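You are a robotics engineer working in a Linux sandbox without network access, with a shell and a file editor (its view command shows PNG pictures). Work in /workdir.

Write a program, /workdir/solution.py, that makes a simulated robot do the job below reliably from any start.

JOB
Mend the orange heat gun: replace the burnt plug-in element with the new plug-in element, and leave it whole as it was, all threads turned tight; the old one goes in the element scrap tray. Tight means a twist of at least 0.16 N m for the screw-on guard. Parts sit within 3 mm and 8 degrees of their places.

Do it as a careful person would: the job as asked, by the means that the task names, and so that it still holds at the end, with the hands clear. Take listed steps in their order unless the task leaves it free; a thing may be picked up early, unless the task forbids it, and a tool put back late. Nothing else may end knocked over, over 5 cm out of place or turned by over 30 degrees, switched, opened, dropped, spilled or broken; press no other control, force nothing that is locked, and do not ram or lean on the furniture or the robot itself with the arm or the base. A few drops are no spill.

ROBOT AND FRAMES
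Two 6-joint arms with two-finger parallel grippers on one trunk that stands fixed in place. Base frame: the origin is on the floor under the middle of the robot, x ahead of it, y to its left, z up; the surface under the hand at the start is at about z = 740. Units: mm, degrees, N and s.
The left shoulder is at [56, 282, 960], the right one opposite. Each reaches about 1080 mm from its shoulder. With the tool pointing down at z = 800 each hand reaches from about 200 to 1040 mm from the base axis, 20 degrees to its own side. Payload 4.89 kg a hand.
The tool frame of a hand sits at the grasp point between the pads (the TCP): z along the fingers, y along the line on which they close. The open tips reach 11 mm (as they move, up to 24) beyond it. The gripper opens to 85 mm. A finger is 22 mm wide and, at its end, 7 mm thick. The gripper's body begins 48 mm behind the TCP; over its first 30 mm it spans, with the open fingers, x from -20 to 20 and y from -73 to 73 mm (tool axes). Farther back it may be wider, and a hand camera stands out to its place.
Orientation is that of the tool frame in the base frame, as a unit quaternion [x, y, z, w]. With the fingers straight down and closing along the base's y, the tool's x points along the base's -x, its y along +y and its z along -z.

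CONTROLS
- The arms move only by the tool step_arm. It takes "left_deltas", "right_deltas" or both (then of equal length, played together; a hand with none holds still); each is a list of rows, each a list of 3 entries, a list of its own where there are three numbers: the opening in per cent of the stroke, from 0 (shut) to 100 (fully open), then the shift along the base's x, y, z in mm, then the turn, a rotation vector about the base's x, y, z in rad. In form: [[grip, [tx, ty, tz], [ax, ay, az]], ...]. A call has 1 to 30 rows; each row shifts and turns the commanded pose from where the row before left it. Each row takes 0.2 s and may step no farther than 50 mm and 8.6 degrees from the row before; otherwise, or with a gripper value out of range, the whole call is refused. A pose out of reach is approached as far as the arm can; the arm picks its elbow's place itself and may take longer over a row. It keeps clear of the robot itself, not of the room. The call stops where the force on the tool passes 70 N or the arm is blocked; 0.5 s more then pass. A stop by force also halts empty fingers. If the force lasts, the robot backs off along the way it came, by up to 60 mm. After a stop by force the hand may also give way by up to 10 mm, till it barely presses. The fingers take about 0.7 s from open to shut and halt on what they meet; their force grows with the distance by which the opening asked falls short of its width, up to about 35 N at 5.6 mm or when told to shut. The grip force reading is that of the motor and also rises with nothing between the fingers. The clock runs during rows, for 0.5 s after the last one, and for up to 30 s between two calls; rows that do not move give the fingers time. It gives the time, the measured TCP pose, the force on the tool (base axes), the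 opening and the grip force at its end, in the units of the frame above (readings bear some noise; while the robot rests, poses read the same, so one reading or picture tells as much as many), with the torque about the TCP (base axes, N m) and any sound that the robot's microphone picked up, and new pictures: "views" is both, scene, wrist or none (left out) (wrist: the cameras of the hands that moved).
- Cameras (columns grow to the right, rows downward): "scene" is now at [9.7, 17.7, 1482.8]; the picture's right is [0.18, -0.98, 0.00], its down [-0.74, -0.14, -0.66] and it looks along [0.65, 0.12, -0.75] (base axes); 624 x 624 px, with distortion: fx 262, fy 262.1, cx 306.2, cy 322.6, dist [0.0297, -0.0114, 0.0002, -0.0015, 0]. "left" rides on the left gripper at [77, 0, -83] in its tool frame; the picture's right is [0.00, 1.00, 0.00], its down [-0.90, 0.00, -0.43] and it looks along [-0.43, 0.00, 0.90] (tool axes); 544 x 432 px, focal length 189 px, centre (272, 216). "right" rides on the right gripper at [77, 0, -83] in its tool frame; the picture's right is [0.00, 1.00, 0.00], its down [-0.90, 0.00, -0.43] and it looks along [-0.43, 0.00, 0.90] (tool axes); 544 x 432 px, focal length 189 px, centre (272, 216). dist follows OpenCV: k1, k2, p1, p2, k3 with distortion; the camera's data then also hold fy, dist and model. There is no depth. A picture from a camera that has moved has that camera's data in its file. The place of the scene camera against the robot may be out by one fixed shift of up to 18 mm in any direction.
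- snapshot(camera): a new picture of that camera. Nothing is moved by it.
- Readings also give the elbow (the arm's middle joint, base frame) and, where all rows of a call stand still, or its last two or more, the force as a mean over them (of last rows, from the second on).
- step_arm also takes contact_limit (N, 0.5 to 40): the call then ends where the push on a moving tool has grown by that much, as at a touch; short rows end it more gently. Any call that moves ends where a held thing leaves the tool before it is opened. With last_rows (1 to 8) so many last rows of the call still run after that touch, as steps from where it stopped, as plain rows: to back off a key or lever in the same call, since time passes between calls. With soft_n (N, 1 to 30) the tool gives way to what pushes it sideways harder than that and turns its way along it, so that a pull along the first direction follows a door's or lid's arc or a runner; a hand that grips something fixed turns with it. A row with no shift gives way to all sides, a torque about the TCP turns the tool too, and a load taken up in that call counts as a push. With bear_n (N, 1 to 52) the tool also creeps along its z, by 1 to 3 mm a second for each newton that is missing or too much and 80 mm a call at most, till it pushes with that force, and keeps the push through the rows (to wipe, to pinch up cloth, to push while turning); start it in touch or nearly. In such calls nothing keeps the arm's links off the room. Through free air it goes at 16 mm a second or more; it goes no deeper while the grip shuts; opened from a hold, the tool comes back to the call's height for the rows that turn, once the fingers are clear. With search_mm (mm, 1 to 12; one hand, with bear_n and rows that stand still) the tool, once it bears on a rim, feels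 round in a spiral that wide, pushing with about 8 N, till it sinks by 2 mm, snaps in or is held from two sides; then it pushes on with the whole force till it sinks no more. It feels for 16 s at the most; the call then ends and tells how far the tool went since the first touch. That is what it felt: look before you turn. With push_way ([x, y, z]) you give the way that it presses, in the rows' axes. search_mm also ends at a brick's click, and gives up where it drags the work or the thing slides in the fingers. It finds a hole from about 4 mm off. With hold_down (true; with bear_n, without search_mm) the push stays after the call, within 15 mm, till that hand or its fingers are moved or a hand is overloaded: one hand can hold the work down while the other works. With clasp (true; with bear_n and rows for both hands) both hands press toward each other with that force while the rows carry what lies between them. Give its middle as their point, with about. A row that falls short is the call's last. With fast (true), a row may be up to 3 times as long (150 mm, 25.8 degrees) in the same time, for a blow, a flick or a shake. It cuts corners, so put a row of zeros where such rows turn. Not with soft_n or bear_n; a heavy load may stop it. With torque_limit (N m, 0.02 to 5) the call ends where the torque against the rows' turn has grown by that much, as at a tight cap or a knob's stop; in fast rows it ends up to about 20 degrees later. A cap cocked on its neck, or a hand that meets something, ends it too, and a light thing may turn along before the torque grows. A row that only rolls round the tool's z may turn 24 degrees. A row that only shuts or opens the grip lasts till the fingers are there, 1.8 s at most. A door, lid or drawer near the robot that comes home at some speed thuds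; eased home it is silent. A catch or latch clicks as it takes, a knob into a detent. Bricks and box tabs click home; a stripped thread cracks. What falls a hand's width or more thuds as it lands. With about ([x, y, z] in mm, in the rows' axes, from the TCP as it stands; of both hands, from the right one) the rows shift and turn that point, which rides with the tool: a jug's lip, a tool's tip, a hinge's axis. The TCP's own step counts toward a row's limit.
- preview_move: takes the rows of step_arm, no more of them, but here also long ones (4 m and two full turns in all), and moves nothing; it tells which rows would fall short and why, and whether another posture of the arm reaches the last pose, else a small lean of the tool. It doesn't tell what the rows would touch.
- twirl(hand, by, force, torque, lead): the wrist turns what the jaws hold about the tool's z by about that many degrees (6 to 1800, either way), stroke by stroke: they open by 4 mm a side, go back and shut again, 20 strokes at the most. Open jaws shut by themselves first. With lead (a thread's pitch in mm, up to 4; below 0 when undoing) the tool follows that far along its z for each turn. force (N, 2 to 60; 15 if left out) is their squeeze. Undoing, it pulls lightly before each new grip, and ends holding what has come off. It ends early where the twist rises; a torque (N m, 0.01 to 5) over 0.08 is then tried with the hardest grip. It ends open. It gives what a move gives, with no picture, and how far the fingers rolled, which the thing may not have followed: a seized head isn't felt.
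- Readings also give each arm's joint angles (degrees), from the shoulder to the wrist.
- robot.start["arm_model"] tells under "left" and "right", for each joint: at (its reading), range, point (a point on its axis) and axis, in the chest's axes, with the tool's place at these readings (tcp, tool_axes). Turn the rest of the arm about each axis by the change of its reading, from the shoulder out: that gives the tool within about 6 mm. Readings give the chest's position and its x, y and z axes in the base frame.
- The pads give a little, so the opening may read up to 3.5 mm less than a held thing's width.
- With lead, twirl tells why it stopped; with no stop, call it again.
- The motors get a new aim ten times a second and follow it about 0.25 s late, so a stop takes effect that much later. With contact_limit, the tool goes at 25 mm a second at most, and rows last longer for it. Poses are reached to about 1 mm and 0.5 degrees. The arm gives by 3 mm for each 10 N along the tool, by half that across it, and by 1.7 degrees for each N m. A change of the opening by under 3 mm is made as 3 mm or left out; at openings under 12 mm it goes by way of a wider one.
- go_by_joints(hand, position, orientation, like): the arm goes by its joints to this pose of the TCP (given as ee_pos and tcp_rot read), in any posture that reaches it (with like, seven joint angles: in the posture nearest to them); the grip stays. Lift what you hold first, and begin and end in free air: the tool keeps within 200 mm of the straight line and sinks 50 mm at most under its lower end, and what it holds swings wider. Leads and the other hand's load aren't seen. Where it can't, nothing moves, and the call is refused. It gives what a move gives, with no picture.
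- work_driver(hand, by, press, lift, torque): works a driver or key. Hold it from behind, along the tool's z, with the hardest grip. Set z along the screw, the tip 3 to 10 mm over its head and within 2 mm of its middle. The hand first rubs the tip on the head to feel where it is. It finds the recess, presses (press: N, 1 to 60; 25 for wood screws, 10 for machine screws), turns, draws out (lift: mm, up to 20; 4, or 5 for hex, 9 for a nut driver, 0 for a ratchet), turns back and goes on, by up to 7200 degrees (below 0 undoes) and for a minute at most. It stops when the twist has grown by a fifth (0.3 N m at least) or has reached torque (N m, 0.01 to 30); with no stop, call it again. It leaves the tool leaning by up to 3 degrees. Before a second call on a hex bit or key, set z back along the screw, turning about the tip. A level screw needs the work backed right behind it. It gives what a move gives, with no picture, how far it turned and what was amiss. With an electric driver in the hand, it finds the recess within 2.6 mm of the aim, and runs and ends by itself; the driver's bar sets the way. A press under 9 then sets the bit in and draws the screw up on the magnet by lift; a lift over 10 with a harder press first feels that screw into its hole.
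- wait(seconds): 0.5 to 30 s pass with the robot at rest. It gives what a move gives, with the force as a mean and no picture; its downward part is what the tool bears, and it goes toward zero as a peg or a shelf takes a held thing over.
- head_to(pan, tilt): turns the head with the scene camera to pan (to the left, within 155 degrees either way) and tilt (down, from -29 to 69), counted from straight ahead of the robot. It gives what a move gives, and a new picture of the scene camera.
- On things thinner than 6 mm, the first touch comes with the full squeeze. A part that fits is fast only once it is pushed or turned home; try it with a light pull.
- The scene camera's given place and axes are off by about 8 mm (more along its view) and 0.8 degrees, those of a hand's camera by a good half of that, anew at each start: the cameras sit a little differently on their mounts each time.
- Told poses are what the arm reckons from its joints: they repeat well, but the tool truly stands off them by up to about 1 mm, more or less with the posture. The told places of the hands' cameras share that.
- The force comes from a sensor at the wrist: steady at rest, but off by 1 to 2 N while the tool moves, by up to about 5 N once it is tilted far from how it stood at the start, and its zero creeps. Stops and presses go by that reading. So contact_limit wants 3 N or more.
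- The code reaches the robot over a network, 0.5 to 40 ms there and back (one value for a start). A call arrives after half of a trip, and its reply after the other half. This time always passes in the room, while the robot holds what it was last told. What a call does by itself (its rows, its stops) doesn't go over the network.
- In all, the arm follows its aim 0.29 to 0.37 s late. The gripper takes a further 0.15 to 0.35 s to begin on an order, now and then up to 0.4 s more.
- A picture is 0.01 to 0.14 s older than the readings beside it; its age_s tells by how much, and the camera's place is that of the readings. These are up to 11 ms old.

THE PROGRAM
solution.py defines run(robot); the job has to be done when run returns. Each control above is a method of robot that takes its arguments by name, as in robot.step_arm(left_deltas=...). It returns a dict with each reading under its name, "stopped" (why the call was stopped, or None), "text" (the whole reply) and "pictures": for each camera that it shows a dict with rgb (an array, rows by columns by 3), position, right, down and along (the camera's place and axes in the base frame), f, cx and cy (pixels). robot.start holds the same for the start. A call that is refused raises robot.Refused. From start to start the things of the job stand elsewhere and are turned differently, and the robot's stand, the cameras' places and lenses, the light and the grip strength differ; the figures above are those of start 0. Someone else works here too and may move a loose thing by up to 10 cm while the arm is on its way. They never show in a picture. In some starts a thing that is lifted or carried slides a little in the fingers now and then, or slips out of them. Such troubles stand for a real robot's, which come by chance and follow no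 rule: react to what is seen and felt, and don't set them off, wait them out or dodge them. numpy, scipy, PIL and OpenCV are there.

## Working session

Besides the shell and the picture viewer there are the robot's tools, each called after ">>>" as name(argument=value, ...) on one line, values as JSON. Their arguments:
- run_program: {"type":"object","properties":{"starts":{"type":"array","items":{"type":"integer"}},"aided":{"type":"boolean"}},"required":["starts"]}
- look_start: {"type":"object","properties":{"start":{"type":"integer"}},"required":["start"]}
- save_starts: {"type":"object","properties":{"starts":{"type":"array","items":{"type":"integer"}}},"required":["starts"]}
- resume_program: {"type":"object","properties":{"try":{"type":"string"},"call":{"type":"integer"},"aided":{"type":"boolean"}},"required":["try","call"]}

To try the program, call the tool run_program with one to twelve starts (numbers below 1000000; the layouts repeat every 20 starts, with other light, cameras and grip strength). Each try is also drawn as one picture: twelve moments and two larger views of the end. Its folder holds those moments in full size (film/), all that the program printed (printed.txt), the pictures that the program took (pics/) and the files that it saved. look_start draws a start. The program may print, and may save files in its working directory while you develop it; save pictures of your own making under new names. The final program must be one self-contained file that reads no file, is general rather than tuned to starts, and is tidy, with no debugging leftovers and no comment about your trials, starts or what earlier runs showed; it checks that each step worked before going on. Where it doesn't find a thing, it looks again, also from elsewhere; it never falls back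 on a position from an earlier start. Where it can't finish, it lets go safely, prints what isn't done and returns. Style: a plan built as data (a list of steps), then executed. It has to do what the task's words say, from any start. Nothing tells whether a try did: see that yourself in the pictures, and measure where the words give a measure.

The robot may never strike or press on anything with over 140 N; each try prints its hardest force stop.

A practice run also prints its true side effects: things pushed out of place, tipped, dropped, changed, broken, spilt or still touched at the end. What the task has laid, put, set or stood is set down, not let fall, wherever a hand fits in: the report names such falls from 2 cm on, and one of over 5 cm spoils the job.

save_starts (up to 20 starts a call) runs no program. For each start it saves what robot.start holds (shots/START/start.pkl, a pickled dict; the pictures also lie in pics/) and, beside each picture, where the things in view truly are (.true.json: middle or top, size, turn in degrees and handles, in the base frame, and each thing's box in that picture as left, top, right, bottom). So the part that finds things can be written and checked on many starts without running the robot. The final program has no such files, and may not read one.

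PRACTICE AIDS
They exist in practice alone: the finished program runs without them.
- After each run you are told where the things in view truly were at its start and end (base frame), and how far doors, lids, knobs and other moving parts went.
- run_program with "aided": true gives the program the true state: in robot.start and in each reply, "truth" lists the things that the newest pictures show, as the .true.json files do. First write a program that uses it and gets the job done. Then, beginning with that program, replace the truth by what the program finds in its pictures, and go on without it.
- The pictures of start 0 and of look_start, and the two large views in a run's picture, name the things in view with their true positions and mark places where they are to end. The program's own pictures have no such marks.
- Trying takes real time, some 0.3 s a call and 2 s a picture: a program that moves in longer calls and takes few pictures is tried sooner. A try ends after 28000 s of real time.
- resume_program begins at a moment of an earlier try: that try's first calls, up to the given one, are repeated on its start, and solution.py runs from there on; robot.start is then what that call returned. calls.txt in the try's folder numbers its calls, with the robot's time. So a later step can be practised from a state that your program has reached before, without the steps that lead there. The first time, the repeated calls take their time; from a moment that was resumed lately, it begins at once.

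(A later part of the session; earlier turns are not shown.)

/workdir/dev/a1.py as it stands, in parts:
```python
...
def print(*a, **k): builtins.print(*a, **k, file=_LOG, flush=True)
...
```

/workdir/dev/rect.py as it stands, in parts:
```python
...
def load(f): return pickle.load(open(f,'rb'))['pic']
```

View /workdir/pics/m1.png

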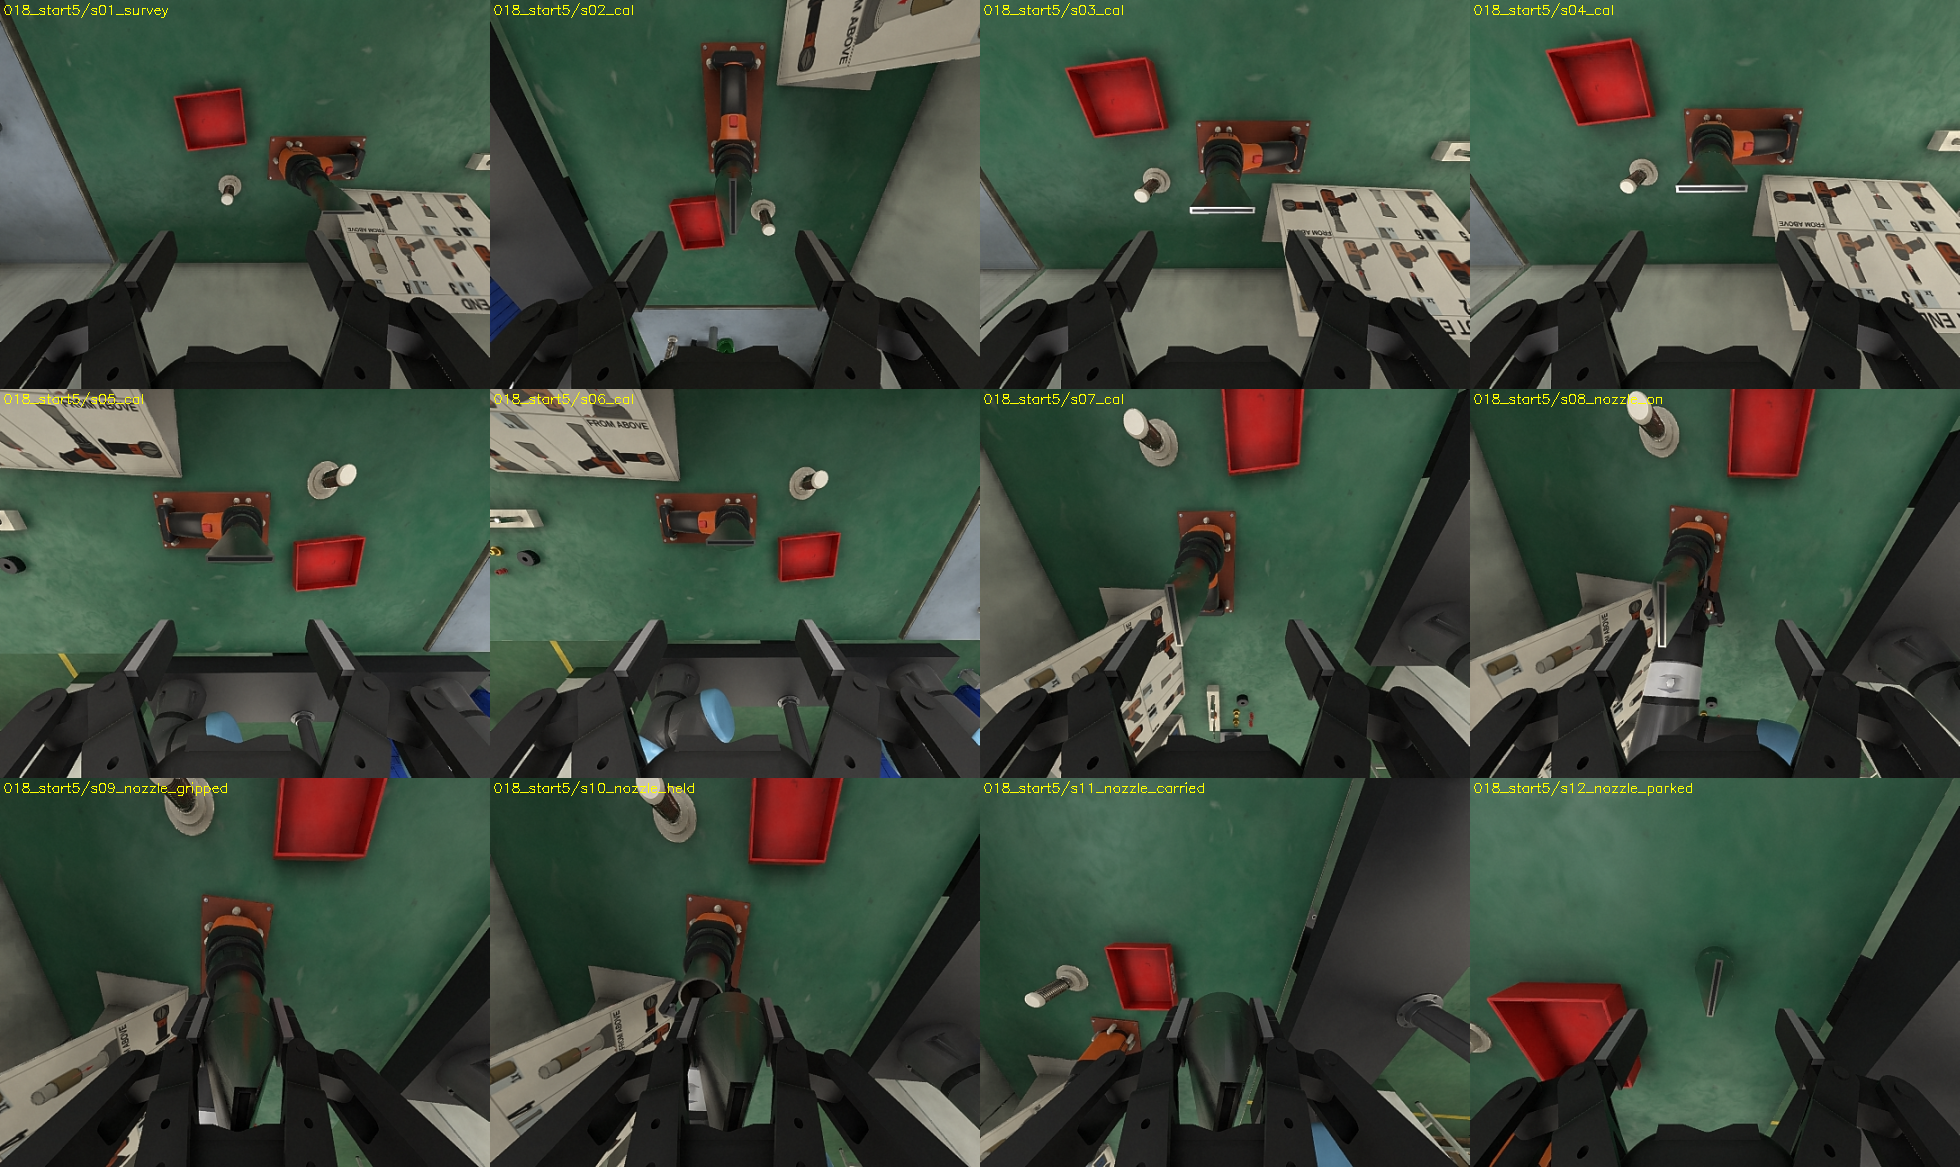

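View /workdir/pics/m2.png

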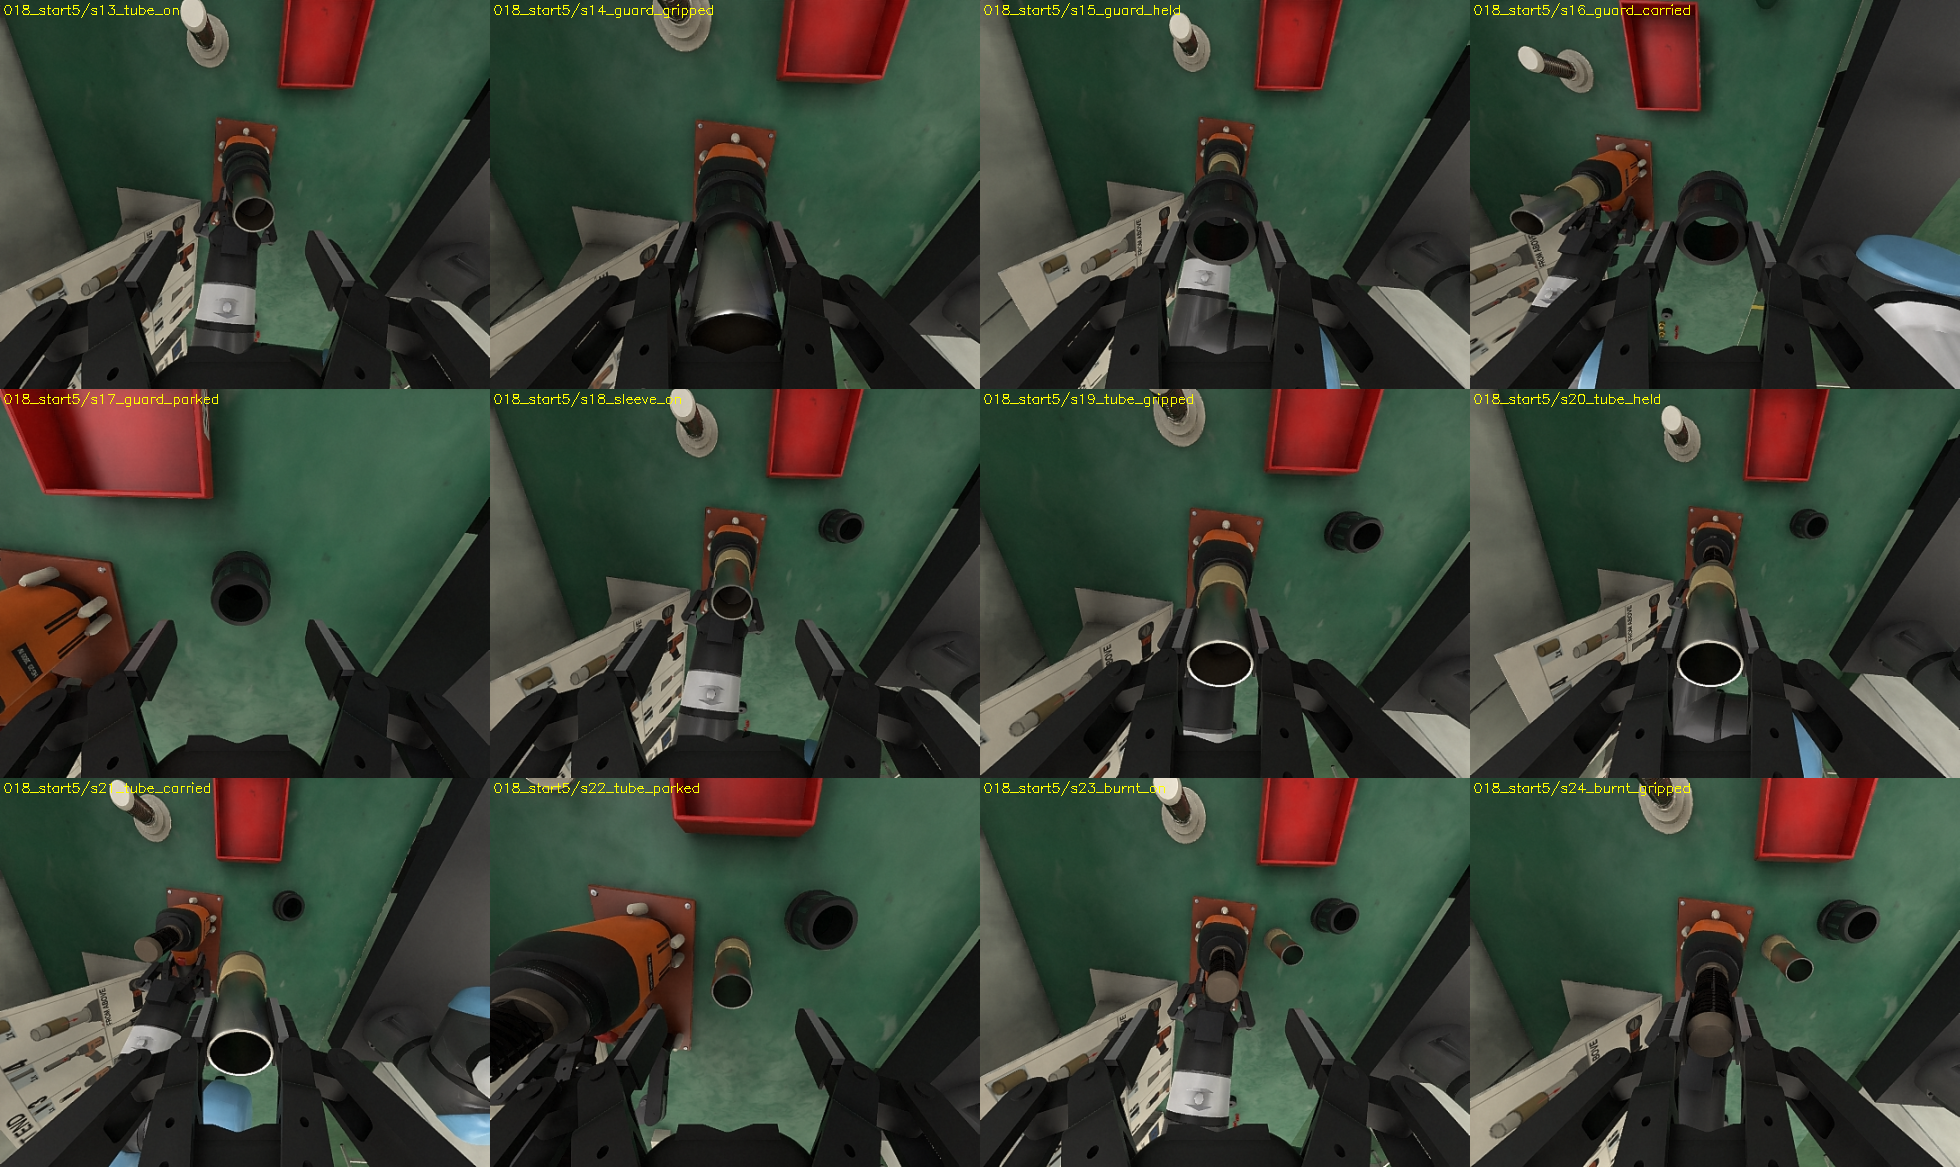

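View /workdir/pics/m3.png

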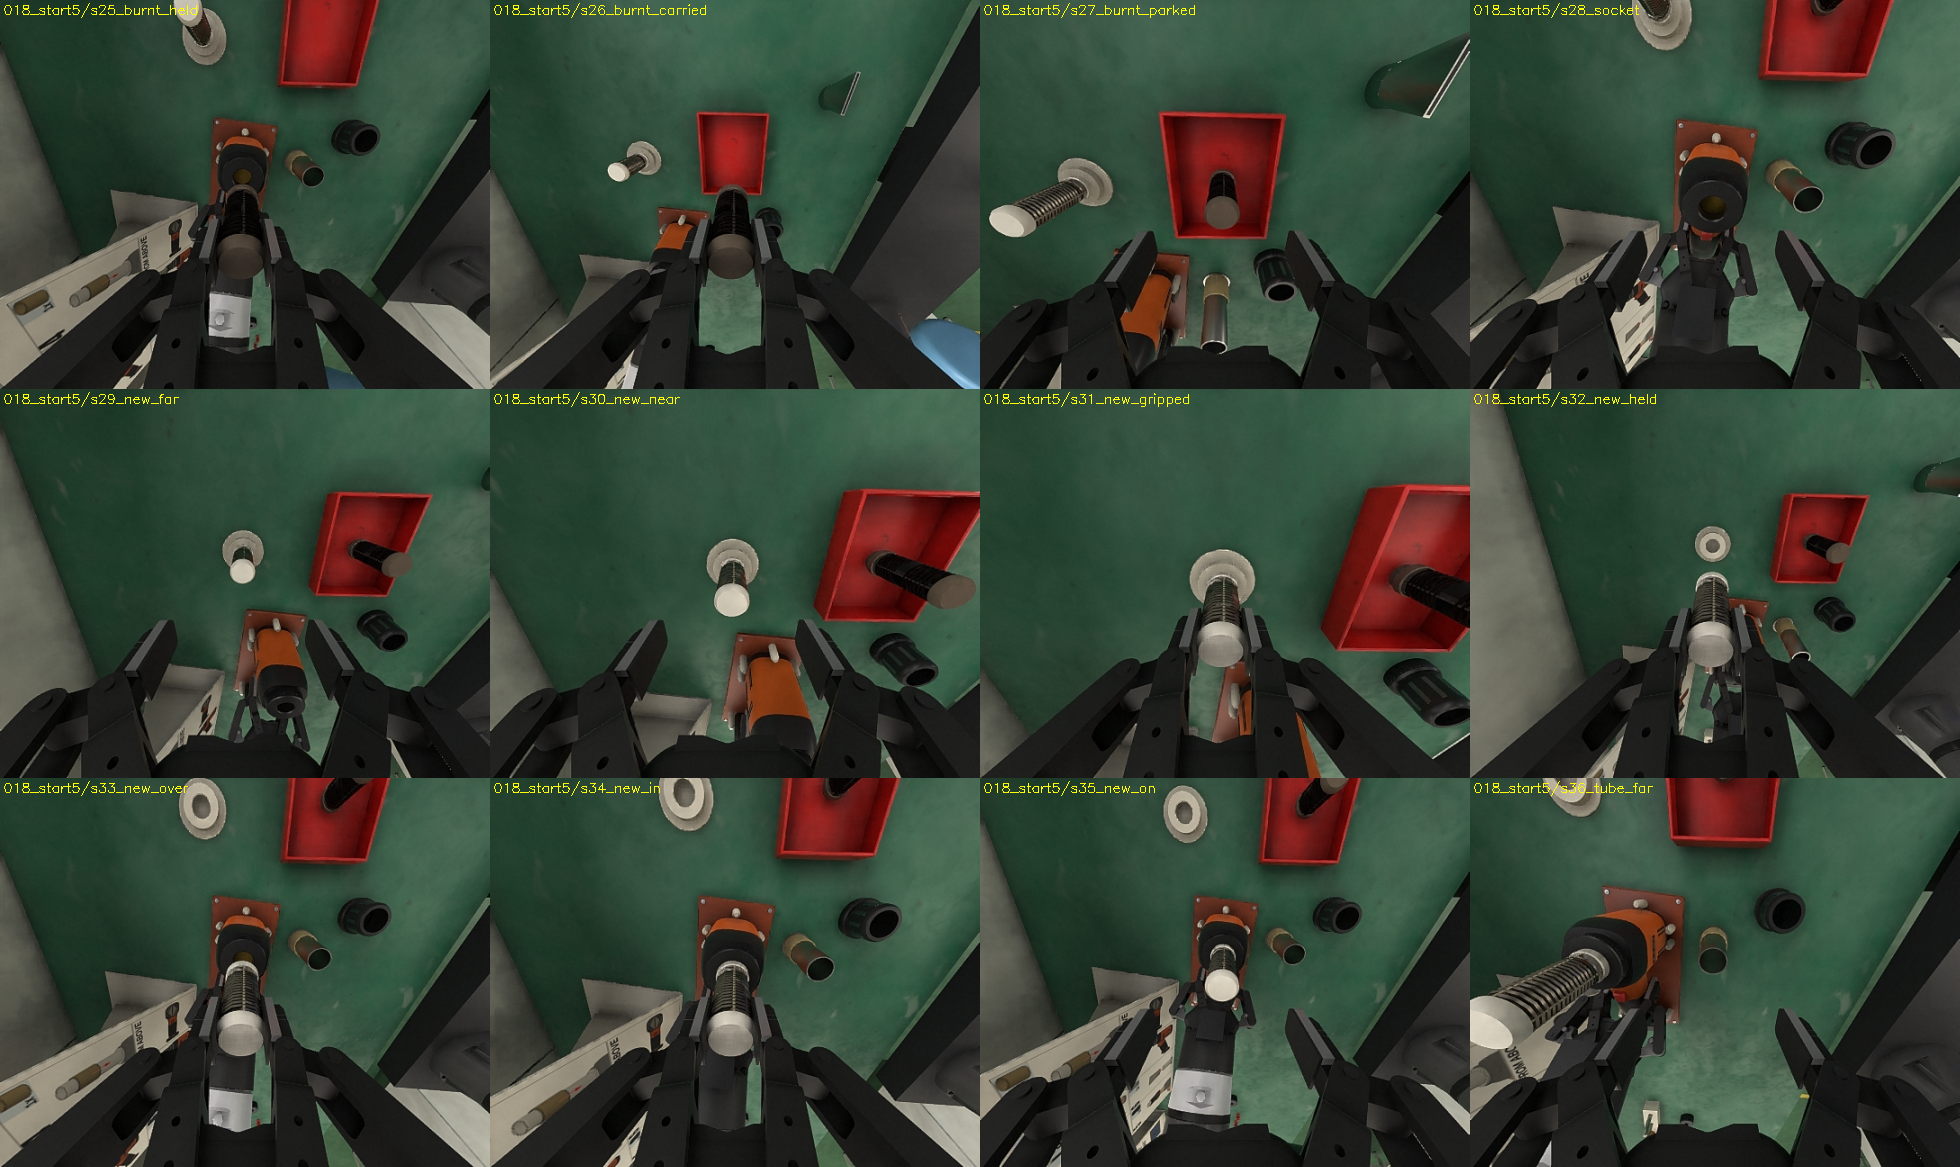

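View /workdir/pics/m4.png

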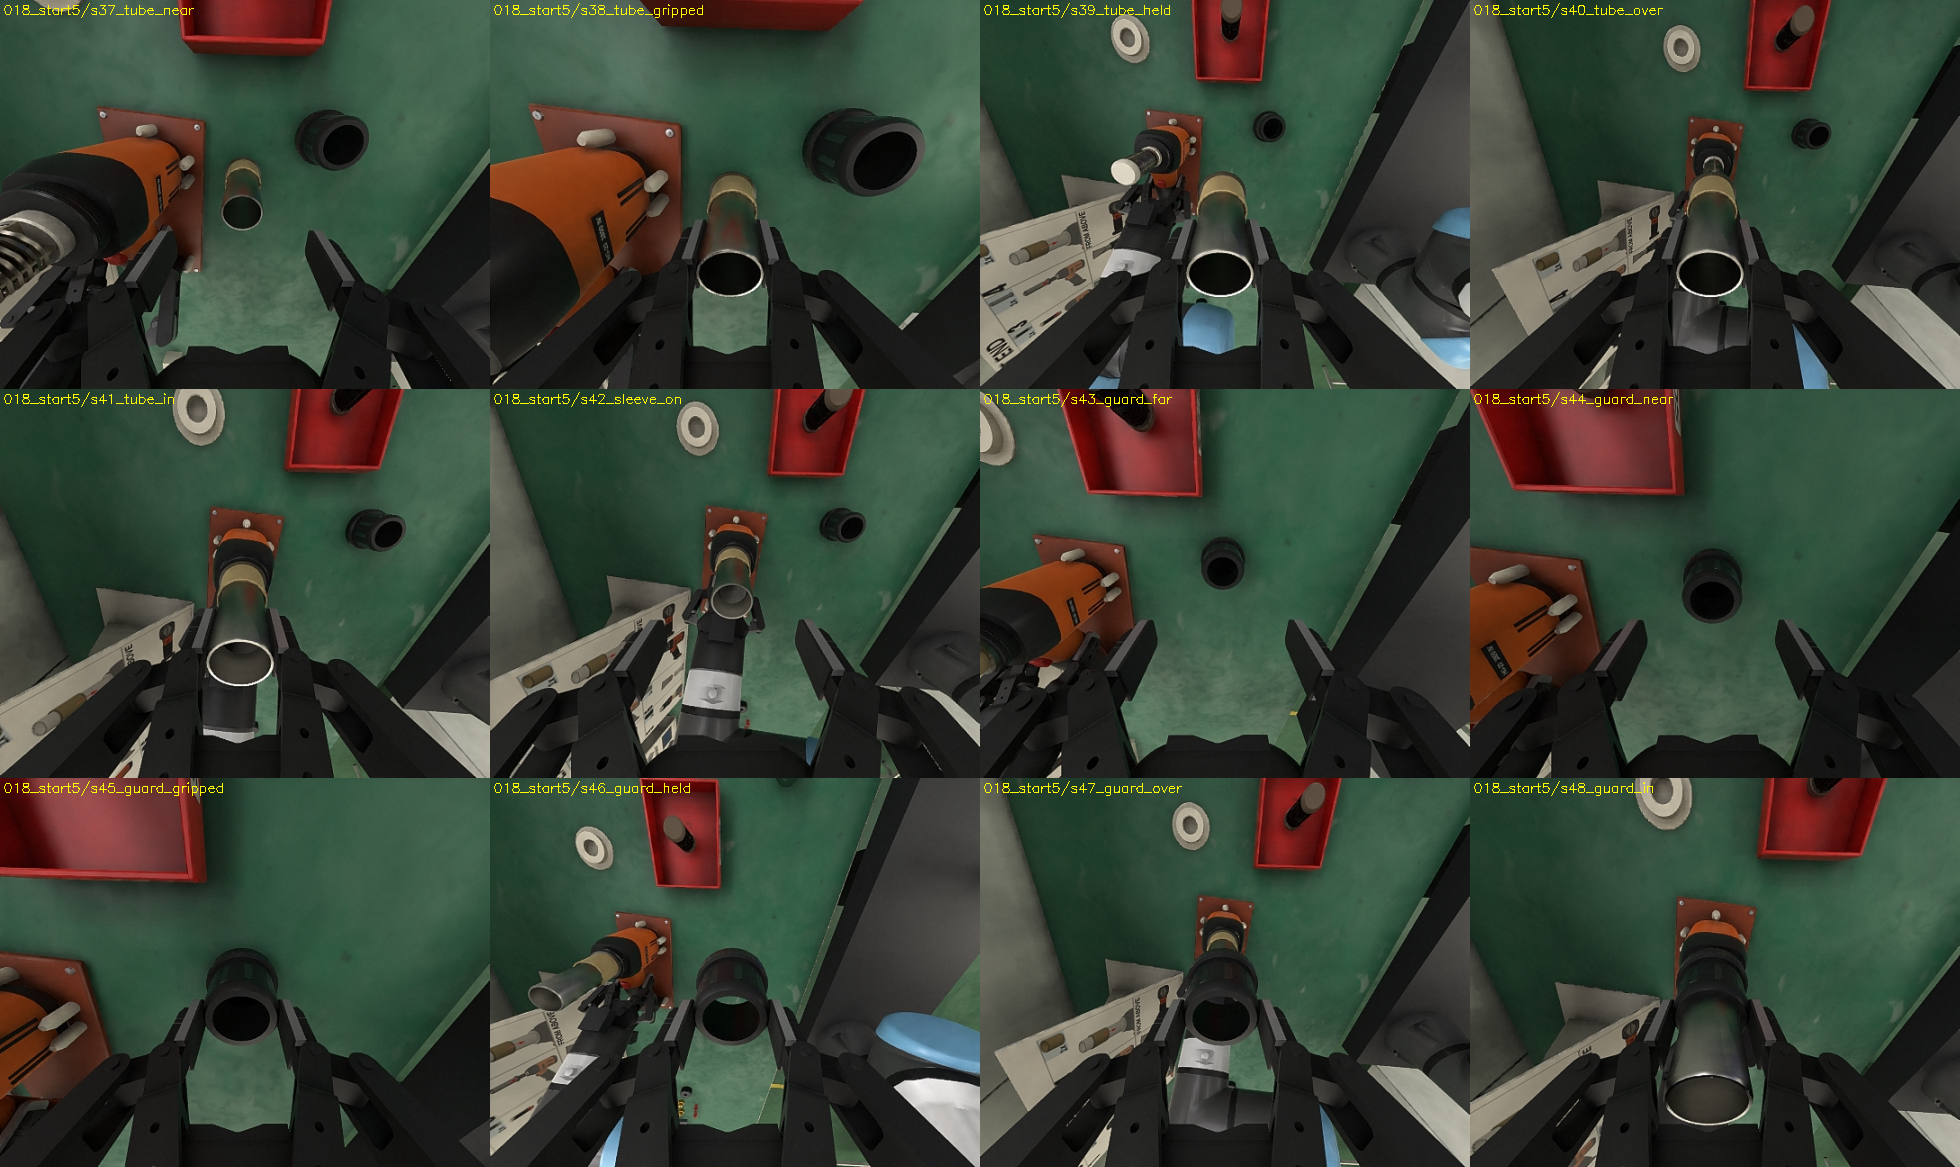

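View /workdir/pics/m5.png

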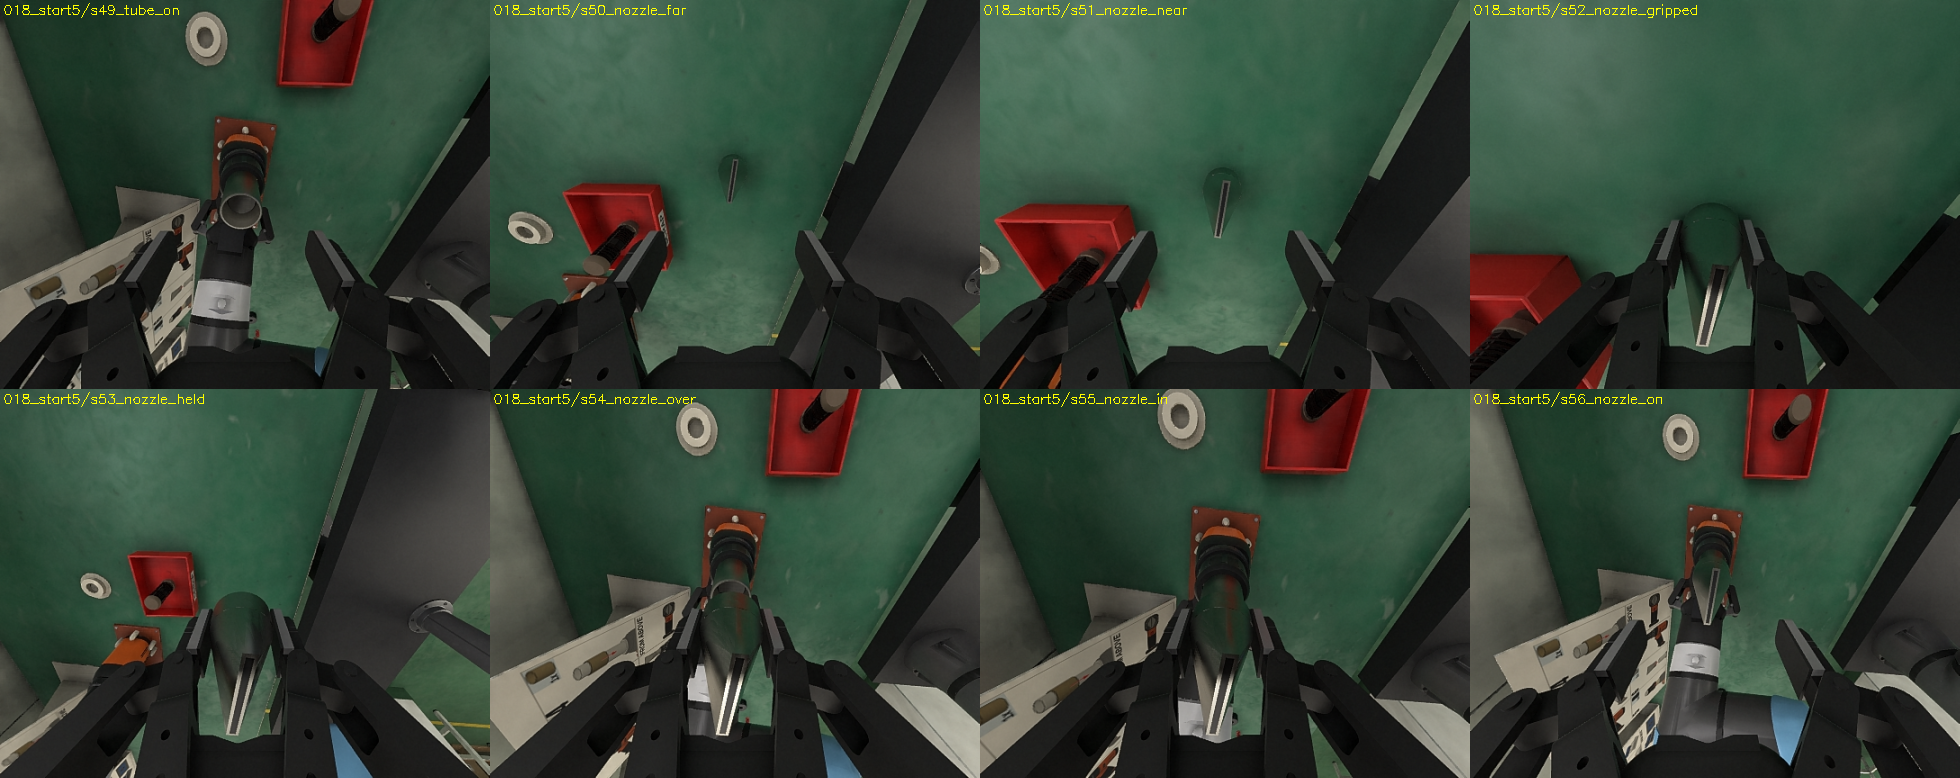

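```bash
cd /workdir; sed -n 1,60p runs/018_start5/log.txt | cut -c1-260
```

```text
[3] l go p=[520.6 519.8 1149.5] rv=[0.1 -0.3 -90.0] f=[0.0 0.1 0.1] w=72.4 gf=0.1 
[5] r go p=[559.6 90.2 1130.1] rv=[-0.1 0.0 0.0] f=[-0.4 0.5 -0.3] w=85.1 gf=0.0 
   snap s01_survey
[8] r go p=[599.5 218.9 1070.4] rv=[-0.1 0.1 -90.2] f=[0.0 -1.2 0.4] w=85.1 gf=0.0 
   snap s02_cal
[12] r go p=[599.8 219.1 1070.2] rv=[-0.1 0.1 0.0] f=[-0.5 -0.9 -0.5] w=85.1 gf=0.1 
   snap s03_cal
[12] r go p=[622.0 219.2 1065.7] rv=[0.1 -0.2 -0.1] f=[-0.1 -0.1 -0.3] w=85.1 gf=0.0 ## right hand out of reach, approached as far as the arm can: row 1 (row 1: joint 3 at its end (1 is at the shoulder); short by 5.0 mm and 0.0 degrees)
   snap s04_cal
[16] r go p=[567.0 219.1 1085.9] rv=[0.1 0.3 90.1] f=[0.3 -0.5 0.2] w=85.1 gf=0.0 
[19] r go p=[566.6 218.3 1077.0] rv=[0.0 0.2 180.0] f=[-0.1 -0.6 0.2] w=85.1 gf=0.1 
   snap s05_cal
[20] r go p=[566.1 217.5 1135.8] rv=[-0.4 -0.2 179.9] f=[-0.3 0.0 -0.8] w=85.1 gf=0.1 ## right hand out of reach, approached as far as the arm can: row 3 (row 3: joint 3 at its end (1 is at the shoulder); short by 31.0 mm and 0.0 degrees)
   snap s06_cal
[23] r go p=[566.0 217.6 1045.7] rv=[-0.1 0.1 89.8] f=[0.1 -0.4 0.2] w=85.1 gf=0.0 
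   snap s07_cal
[25] l go p=[600.6 364.2 944.2] rv=[-23.4 -23.5 -87.8] f=[0.4 -2.7 0.2] w=72.4 gf=0.0 
[27] l go p=[600.0 314.6 857.5] rv=[-23.5 -23.5 -87.9] f=[1.1 -2.3 0.0] w=72.4 gf=0.1 
[29] l go p=[600.0 289.3 814.1] rv=[-23.4 -23.6 -87.8] f=[0.2 -2.2 -0.3] w=72.4 gf=0.1 
[32] l grip p=[600.0 289.3 814.2] rv=[-23.4 -23.6 -87.8] f=[0.7 -2.3 -0.4] w=48.8 gf=31.0 
[33] r go p=[565.6 217.6 1040.6] rv=[0.0 0.1 97.4] f=[-0.3 0.5 -0.9] w=85.1 gf=0.0 
   snap s08_nozzle_on
      T nozzle 600 220 991 yaw -90.0 tilt 0 962.0 1020.0
      T body 600 285 815 yaw -90.0 tilt 0 748.0 882.0
[34] r go p=[568.1 217.8 969.7] rv=[-1.0 -0.9 97.4] f=[6.0 0.1 14.0] w=85.7 gf=0.3 ## heard: pop
[37] r grip p=[575.9 217.9 974.1] rv=[-1.4 -2.1 97.2] f=[28.2 7.4 19.1] w=40.3 gf=30.2 ## heard: snap
   snap s09_nozzle_gripped
[38] l go p=[593.9 288.2 815.2] rv=[-23.4 -24.0 -88.2] f=[-24.2 -6.1 17.3] w=48.8 gf=31.2 
[38] r pull p=[575.4 217.6 974.4] rv=[-1.3 -1.8 97.2] f=[26.8 5.4 13.2] w=40.3 gf=30.4 
[40] r pull p=[575.1 217.4 974.5] rv=[-1.2 -1.7 97.4] f=[27.3 8.0 8.2] w=40.3 gf=30.7 
[41] r pull p=[575.0 217.4 974.7] rv=[-1.0 -1.3 97.3] f=[25.7 4.9 2.6] w=40.3 gf=30.4 
[42] r pull p=[574.7 217.5 974.7] rv=[-0.8 -1.0 97.4] f=[26.4 5.7 -4.5] w=40.3 gf=30.5 
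[43] r pull p=[574.2 217.3 974.8] rv=[-0.8 -1.0 97.4] f=[27.4 7.0 -10.1] w=40.3 gf=30.6 
[44] r pull p=[573.9 217.0 975.0] rv=[-0.8 -0.9 97.4] f=[25.9 6.6 -16.7] w=40.3 gf=31.0 
[45] l go p=[593.4 287.9 815.2] rv=[-23.5 -23.9 -88.2] f=[-25.5 -9.8 10.7] w=49.1 gf=30.2 
[46] r go p=[565.7 217.3 1015.2] rv=[-0.1 -0.1 97.4] f=[-0.8 -0.3 -0.4] w=40.3 gf=30.6 ## heard: pop
   snap s10_nozzle_held
      T nozzle 565 217 1034 yaw -89.0 tilt 1 1004.0 1064.0
[48] r go p=[345.7 -103.0 1015.2] rv=[-0.1 -0.1 97.4] f=[-0.2 -0.4 -0.2] w=40.3 gf=30.6 
   snap s11_nozzle_carried
      T nozzle 345 -103 1034 yaw -89.0 tilt 1 1004.0 1063.0
[51] r go p=[345.3 -102.2 764.5] rv=[0.0 -0.1 97.4] f=[0.0 -1.1 -0.6] w=40.3 gf=30.5 
[52] r go p=[345.2 -102.3 762.3] rv=[0.0 -0.1 97.4] f=[0.1 -0.4 1.4] w=40.3 gf=30.1 ## stopped in row 1 (right hand): TOUCH
[53] r grip p=[345.2 -102.4 762.3] rv=[0.0 -0.1 97.4] f=[0.2 -0.7 0.4] w=61.2 gf=0.1 
[55] r go p=[345.3 -102.4 842.9] rv=[0.0 -0.1 97.4] f=[0.3 -0.8 -0.9] w=85.1 gf=0.0 
   snap s12_nozzle_parked
      T nozzle 344 -103 769 yaw -91.0 tilt 0 740.0 798.0
[56] r go p=[345.2 -102.4 1039.9] rv=[0.0 -0.1 97.4] f=[-0.4 -0.5 -0.7] w=85.1 gf=0.1 
[59] r go p=[600.5 219.5 1024.6] rv=[0.0 0.0 97.4] f=[-0.5 -1.2 0.0] w=85.1 gf=0.1 
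   snap s13_tube_on
      T tube 592 220 932 yaw -89.0 tilt 3 882.0 982.0
[60] r go p=[600.8 219.5 959.3] rv=[0.0 0.0 97.4] f=[-0.5 -0.2 -0.1] w=85.1 gf=0.1 
[62] r go p=[601.0 219.6 935.7] rv=[-0.1 -0.1 97.4] f=[-0.6 -0.8 0.3] w=85.1 gf=0.0 
[64] r grip p=[599.3 219.7 937.4] rv=[0.0 0.5 97.5] f=[-6.0 -3.6 4.4] w=51.7 gf=30.0 
   snap s14_guard_gripped
[138] r twirl p=[597.7 220.1 943.5] rv=[-0.9 -1.2 -171.7] f=[-0.1 0.1 0.3] w=64.4 gf=0.1 ## fingers rolled: -810.0 | strokes: 6
[171] r twirl p=[600.2 221.0 950.7] rv=[-0.7 -0.2 -171.6] f=[0.0 -0.8 -0.8] w=51.1 gf=29.8 ## fingers rolled: -360.0 | strokes: 3 | stopped: it has come off its thread and is still held
[171] r go p=[600.2 221.0 974.8] rv=[-0.5 -0.3 -171.6] f=[-0.1 -0.6 -0.7] w=51.1 gf=30.8 
[174] r go p=[600.5 220.1 1060.7] rv=[-0.1 -0.1 97.9] f=[-0.3 -0.4 -0.3] w=51.1 gf=29.9 
[175] r go p=[600.5 220.1 1060.6] rv=[-0.1 -0.1 97.3] f=[0.0 -0.5 -0.6] w=51.1 gf=30.3 
```

```bash
cd /workdir; grep -c "out of reach" runs/01[28]*/log.txt; grep "out of reach" runs/01[28]*/log.txt | cut -c1-250 | head -30; python3 - <<'E'
import pickle,json,glob,numpy as np
np.set_printoptions(suppress=True,linewidth=200,precision=1)
for i in range(20):
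    s=pickle.load(open(f'shots/{i}/start.pkl','rb'))
    th={}
    for f in glob.glob(f'shots/{i}/pics/*.true.json'):
        for o in json.load(open(f))['things']:
            if 'centre' in o: th[o['name']]=o
    g=th.get('screw-on guard',{}).get('centre'); t=th.get('element scrap tray',{}); 
    print(i,'g',g,'tray',t.get('centre'),t.get('yaw'),'new',th.get('new plug-in element',{}).get('centre'),'chest',s['chest position'],'R',s['right_ee_pos'],'L',s['left_ee_pos'],s['head pan, tilt'])
print(s.keys())
print(json.dumps(s['arm_model'],default=lambda a:np.asarray(a).tolist()))
E
```

```text
runs/012_start1/log.txt:0
runs/012_start2/log.txt:0
runs/012_start3/log.txt:0
runs/012_start4/log.txt:0
runs/018_start10/log.txt:0
runs/018_start11/log.txt:0
runs/018_start12/log.txt:0
runs/018_start5/log.txt:3
runs/018_start6/log.txt:3
runs/018_start7/log.txt:0
runs/018_start8/log.txt:2
runs/018_start9/log.txt:0
runs/018_start5/log.txt:[12] r go p=[622.0 219.2 1065.7] rv=[0.1 -0.2 -0.1] f=[-0.1 -0.1 -0.3] w=85.1 gf=0.0 ## right hand out of reach, approached as far as the arm can: row 1 (row 1: joint 3 at its end (1 is at the shoulder); short by 5.0 mm and 0.
runs/018_start5/log.txt:[20] r go p=[566.1 217.5 1135.8] rv=[-0.4 -0.2 179.9] f=[-0.3 0.0 -0.8] w=85.1 gf=0.1 ## right hand out of reach, approached as far as the arm can: row 3 (row 3: joint 3 at its end (1 is at the shoulder); short by 31.0 mm and 
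runs/018_start5/log.txt:[410] r go p=[597.9 220.4 1097.1] rv=[0.1 -0.4 97.3] f=[0.5 -0.2 0.1] w=85.1 gf=0.0 ## right hand out of reach, approached as far as the arm can: row 2 (row 2: joint 3 at its end (1 is at the shoulder); short by 28.0 mm and 0.
runs/018_start6/log.txt:[13] r go p=[675.8 168.6 1064.3] rv=[0.1 -0.2 -0.1] f=[-0.7 0.9 0.5] w=85.2 gf=0.0 ## right hand out of reach, approached as far as the arm can: row 2 (row 2: joint 3 at its end (1 is at the shoulder); short by 29.0 mm and 0.0
runs/018_start6/log.txt:[21] r go p=[620.1 167.7 1137.0] rv=[0.0 0.2 180.0] f=[-0.6 0.1 0.4] w=85.2 gf=0.1 ## right hand out of reach, approached as far as the arm can: row 3 (row 3: joint 3 at its end (1 is at the shoulder); short by 28.0 mm and 0.0
runs/018_start6/log.txt:[453] r go p=[647.9 168.4 1104.8] rv=[0.0 -0.4 97.7] f=[-0.2 -0.1 0.0] w=85.2 gf=0.1 ## right hand out of reach, approached as far as the arm can: row 2 (row 2: joint 3 at its end (1 is at the shoulder); short by 20.0 mm and 0
runs/018_start8/log.txt:[13] r go p=[675.8 169.1 1063.7] rv=[0.1 -0.3 0.0] f=[0.2 0.1 0.0] w=85.3 gf=0.0 ## right hand out of reach, approached as far as the arm can: row 2 (row 2: joint 3 at its end (1 is at the shoulder); short by 29.0 mm and 0.0 d
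runs/018_start8/log.txt:[21] r go p=[620.2 167.8 1136.2] rv=[0.2 0.2 179.9] f=[0.3 0.2 -0.1] w=85.3 gf=0.0 ## right hand out of reach, approached as far as the arm can: row 3 (row 3: joint 3 at its end (1 is at the shoulder); short by 29.0 mm and 0.0
0 g [600.0, 120.0, 899.0] tray [518.0, -163.0, 757.0] -95.0 new [680.0, -50.0, 788.0] chest [-0.1, 0.1, 959.9] R [537.3, -160.1, 1159.2] L [488.5, 274.0, 1249.4] [10.5, 48.5]
1 g [600.0, 120.0, 899.0] tray None None new [680.0, -50.0, 788.0] chest [0.2, -0.0, 960.1] R [382.7, -65.3, 1202.9] L [508.6, 351.8, 1240.6] [-1.1, 50.8]
2 g [600.0, 120.0, 899.0] tray [515.0, -209.0, 757.0] -98.0 new [680.0, -50.0, 788.0] chest [0.1, 0.2, 960.2] R [571.9, -225.3, 1171.0] L [416.5, 226.5, 1263.7] [8.9, 53.3]
3 g [600.0, 170.0, 899.0] tray None None new [680.0, 0.0, 788.0] chest [-0.1, 0.1, 959.9] R [384.0, -56.8, 1240.5] L [437.9, 348.9, 1256.0] [8.5, 54.2]
4 g [600.0, 70.0, 899.0] tray [566.0, -277.0, 757.0] -120.0 new [680.0, -100.0, 788.0] chest [-0.0, -0.1, 959.9] R [567.6, -243.6, 1176.8] L [505.4, 242.3, 1231.0] [-9.4, 50.9]
5 g [600.0, 220.0, 899.0] tray [504.0, 18.0, 757.0] -84.0 new [680.0, 50.0, 788.0] chest [0.0, 0.0, 959.9] R [465.3, -93.6, 1159.0] L [450.8, 332.3, 1228.8] [10.4, 45.3]
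6 g [650.0, 170.0, 899.0] tray None None new [730.0, 0.0, 788.0] chest [-0.0, 0.1, 960.0] R [383.9, -50.9, 1201.5] L [536.2, 322.5, 1175.3] [2.0, 52.8]
7 g [600.0, 70.0, 899.0] tray None None new [680.0, -100.0, 788.0] chest [0.1, 0.2, 960.0] R [370.7, -115.2, 1245.7] L [519.5, 210.1, 1208.6] [-4.5, 42.5]
8 g [650.0, 170.0, 899.0] tray None None new [730.0, 0.0, 788.0] chest [-0.1, -0.2, 959.9] R [459.0, -117.0, 1221.8] L [487.3, 354.4, 1263.6] [7.8, 51.1]
9 g [650.0, 120.0, 899.0] tray None None new [730.0, -50.0, 788.0] chest [-0.0, 0.1, 959.8] R [380.5, -78.5, 1248.2] L [515.2, 220.5, 1178.6] [4.0, 40.5]
10 g [650.0, 70.0, 899.0] tray None None new [730.0, -100.0, 788.0] chest [0.2, -0.1, 960.1] R [435.5, -187.5, 1236.3] L [448.3, 155.1, 1244.9] [-8.9, 45.1]
11 g [600.0, 120.0, 899.0] tray None None new [680.0, -50.0, 788.0] chest [0.1, -0.1, 960.0] R [452.9, -139.8, 1228.2] L [547.1, 379.0, 1184.8] [-6.4, 48.8]
12 g [650.0, 70.0, 899.0] tray [604.0, -249.0, 757.0] -80.0 new [730.0, -100.0, 788.0] chest [-0.1, 0.1, 960.1] R [538.9, -154.8, 1171.9] L [497.7, 257.3, 1214.3] [-9.6, 42.7]
13 g [600.0, 220.0, 899.0] tray [470.0, -87.0, 757.0] -122.0 new [680.0, 50.0, 788.0] chest [-0.1, 0.0, 959.9] R [463.3, -99.5, 1186.8] L [505.0, 439.4, 1199.5] [5.2, 58.1]
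14 g [600.0, 70.0, 899.0] tray None None new [680.0, -100.0, 788.0] chest [-0.1, -0.1, 960.1] R [438.3, -181.5, 1241.1] L [507.1, 238.9, 1213.5] [-10.7, 58.9]
15 g [650.0, 70.0, 899.0] tray [518.0, -130.0, 757.0] -116.0 new [730.0, -100.0, 788.0] chest [0.0, 0.1, 959.9] R [529.3, -184.0, 1164.1] L [439.1, 178.4, 1250.9] [-3.2, 56.8]
16 g [700.0, 170.0, 899.0] tray None None new [780.0, 0.0, 788.0] chest [0.1, 0.1, 960.1] R [452.8, -141.9, 1242.2] L [452.8, 330.6, 1243.6] [10.6, 45.7]
17 g [650.0, 70.0, 899.0] tray None None new [730.0, -100.0, 788.0] chest [0.1, 0.0, 960.0] R [368.4, -121.7, 1264.3] L [433.9, 192.3, 1242.9] [-7.8, 49.6]
18 g [650.0, 120.0, 899.0] tray None None new [730.0, -50.0, 788.0] chest [0.1, 0.0, 959.9] R [461.1, -111.9, 1206.6] L [489.4, 272.6, 1251.5] [-2.4, 55.1]
19 g [600.0, 120.0, 899.0] tray None None new [680.0, -50.0, 788.0] chest [0.2, 0.1, 960.0] R [440.7, -175.0, 1243.1] L [531.8, 313.8, 1157.3] [-7.1, 48.9]
dict_keys(['stopped', 'text', 'clock', 'left_ee_pos', 'left_tcp_rot', 'left_wrist_force', 'left_torque', 'left_width', 'left_grip_force', 'left_joint angles', 'left_elbow', 'right_ee_pos', 'right_tcp_rot', 'right_wrist_force', 'right_torque', 'right_width', 'right_grip_force', 'right_joint angles', 'right_elbow', 'chest position', 'chest axes', 'head pan, tilt', 'pictures', 'arm_model'])
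{"left": {"at": [-3.4, -3.64, 0.01, 91.38, 87.73, 89.99, -3.42], "range": [[-170.0, 170.0], [-95.0, 112.0], [0.0, 0.0], [2.0, 164.0], [-66.0, 273.0], [-170.0, 170.0], [-175.0, 175.0]], "point": [[60.0, 420.0, 0.0], [68.2, 282.2, 0.0], [68.2, 282.2, 0.0], [33.5, 411.4, 424.1], [424.5, 434.7, 439.6], [432.0, 307.9, 439.6], [531.8, 313.8, 339.6]], "axis": [[0.0, 0.0, -1.0], [-0.0593, 0.9982, 0.0], [0.0, 0.0, 0.0], [-0.0593, 0.9982, 0.0], [0.0593, -0.9982, 0.0], [0.9982, 0.0593, -0.0002], [0.0002, 0.0001, 1.0]], "slides": [false, false, false, false, false, false, false], "tcp": [531.8, 313.8, 197.5], "tool_axes": [[-1.0, 0.0004, 0.0002], [0.0004, 1.0, -0.0001], [-0.0002, -0.0001, -1.0]]}, "right": {"at": [15.56, -6.18, 0.0, 81.0, 74.84, 90.01, 15.59], "range": [[-170.0, 170.0], [-95.0, 112.0], [0.0, 0.0], [2.0, 164.0], [-66.0, 273.0], [-170.0, 170.0], [-175.0, 175.0]], "point": [[60.0, -420.0, 0.0], [23.0, -287.1, 0.0], [23.0, -287.1, 0.0], [14.0, -425.5, 422.5], [378.5, -324.0, 525.2], [344.4, -201.7, 525.2], [440.8, -174.9, 425.2]], "axis": [[0.0, 0.0, 1.0], [-0.2683, 0.9633, 0.0], [0.0, 0.0, 0.0], [-0.2683, 0.9633, 0.0], [0.2683, -0.9633, 0.0], [-0.9633, -0.2683, -0.0004], [0.0005, 0.0, -1.0]], "slides": [false, false, false, false, false, false, false], "tcp": [440.9, -174.9, 283.2], "tool_axes": [[-1.0, 0.0006, -0.0005], [0.0006, 1.0, 0.0], [0.0005, 0.0, -1.0]]}}
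```

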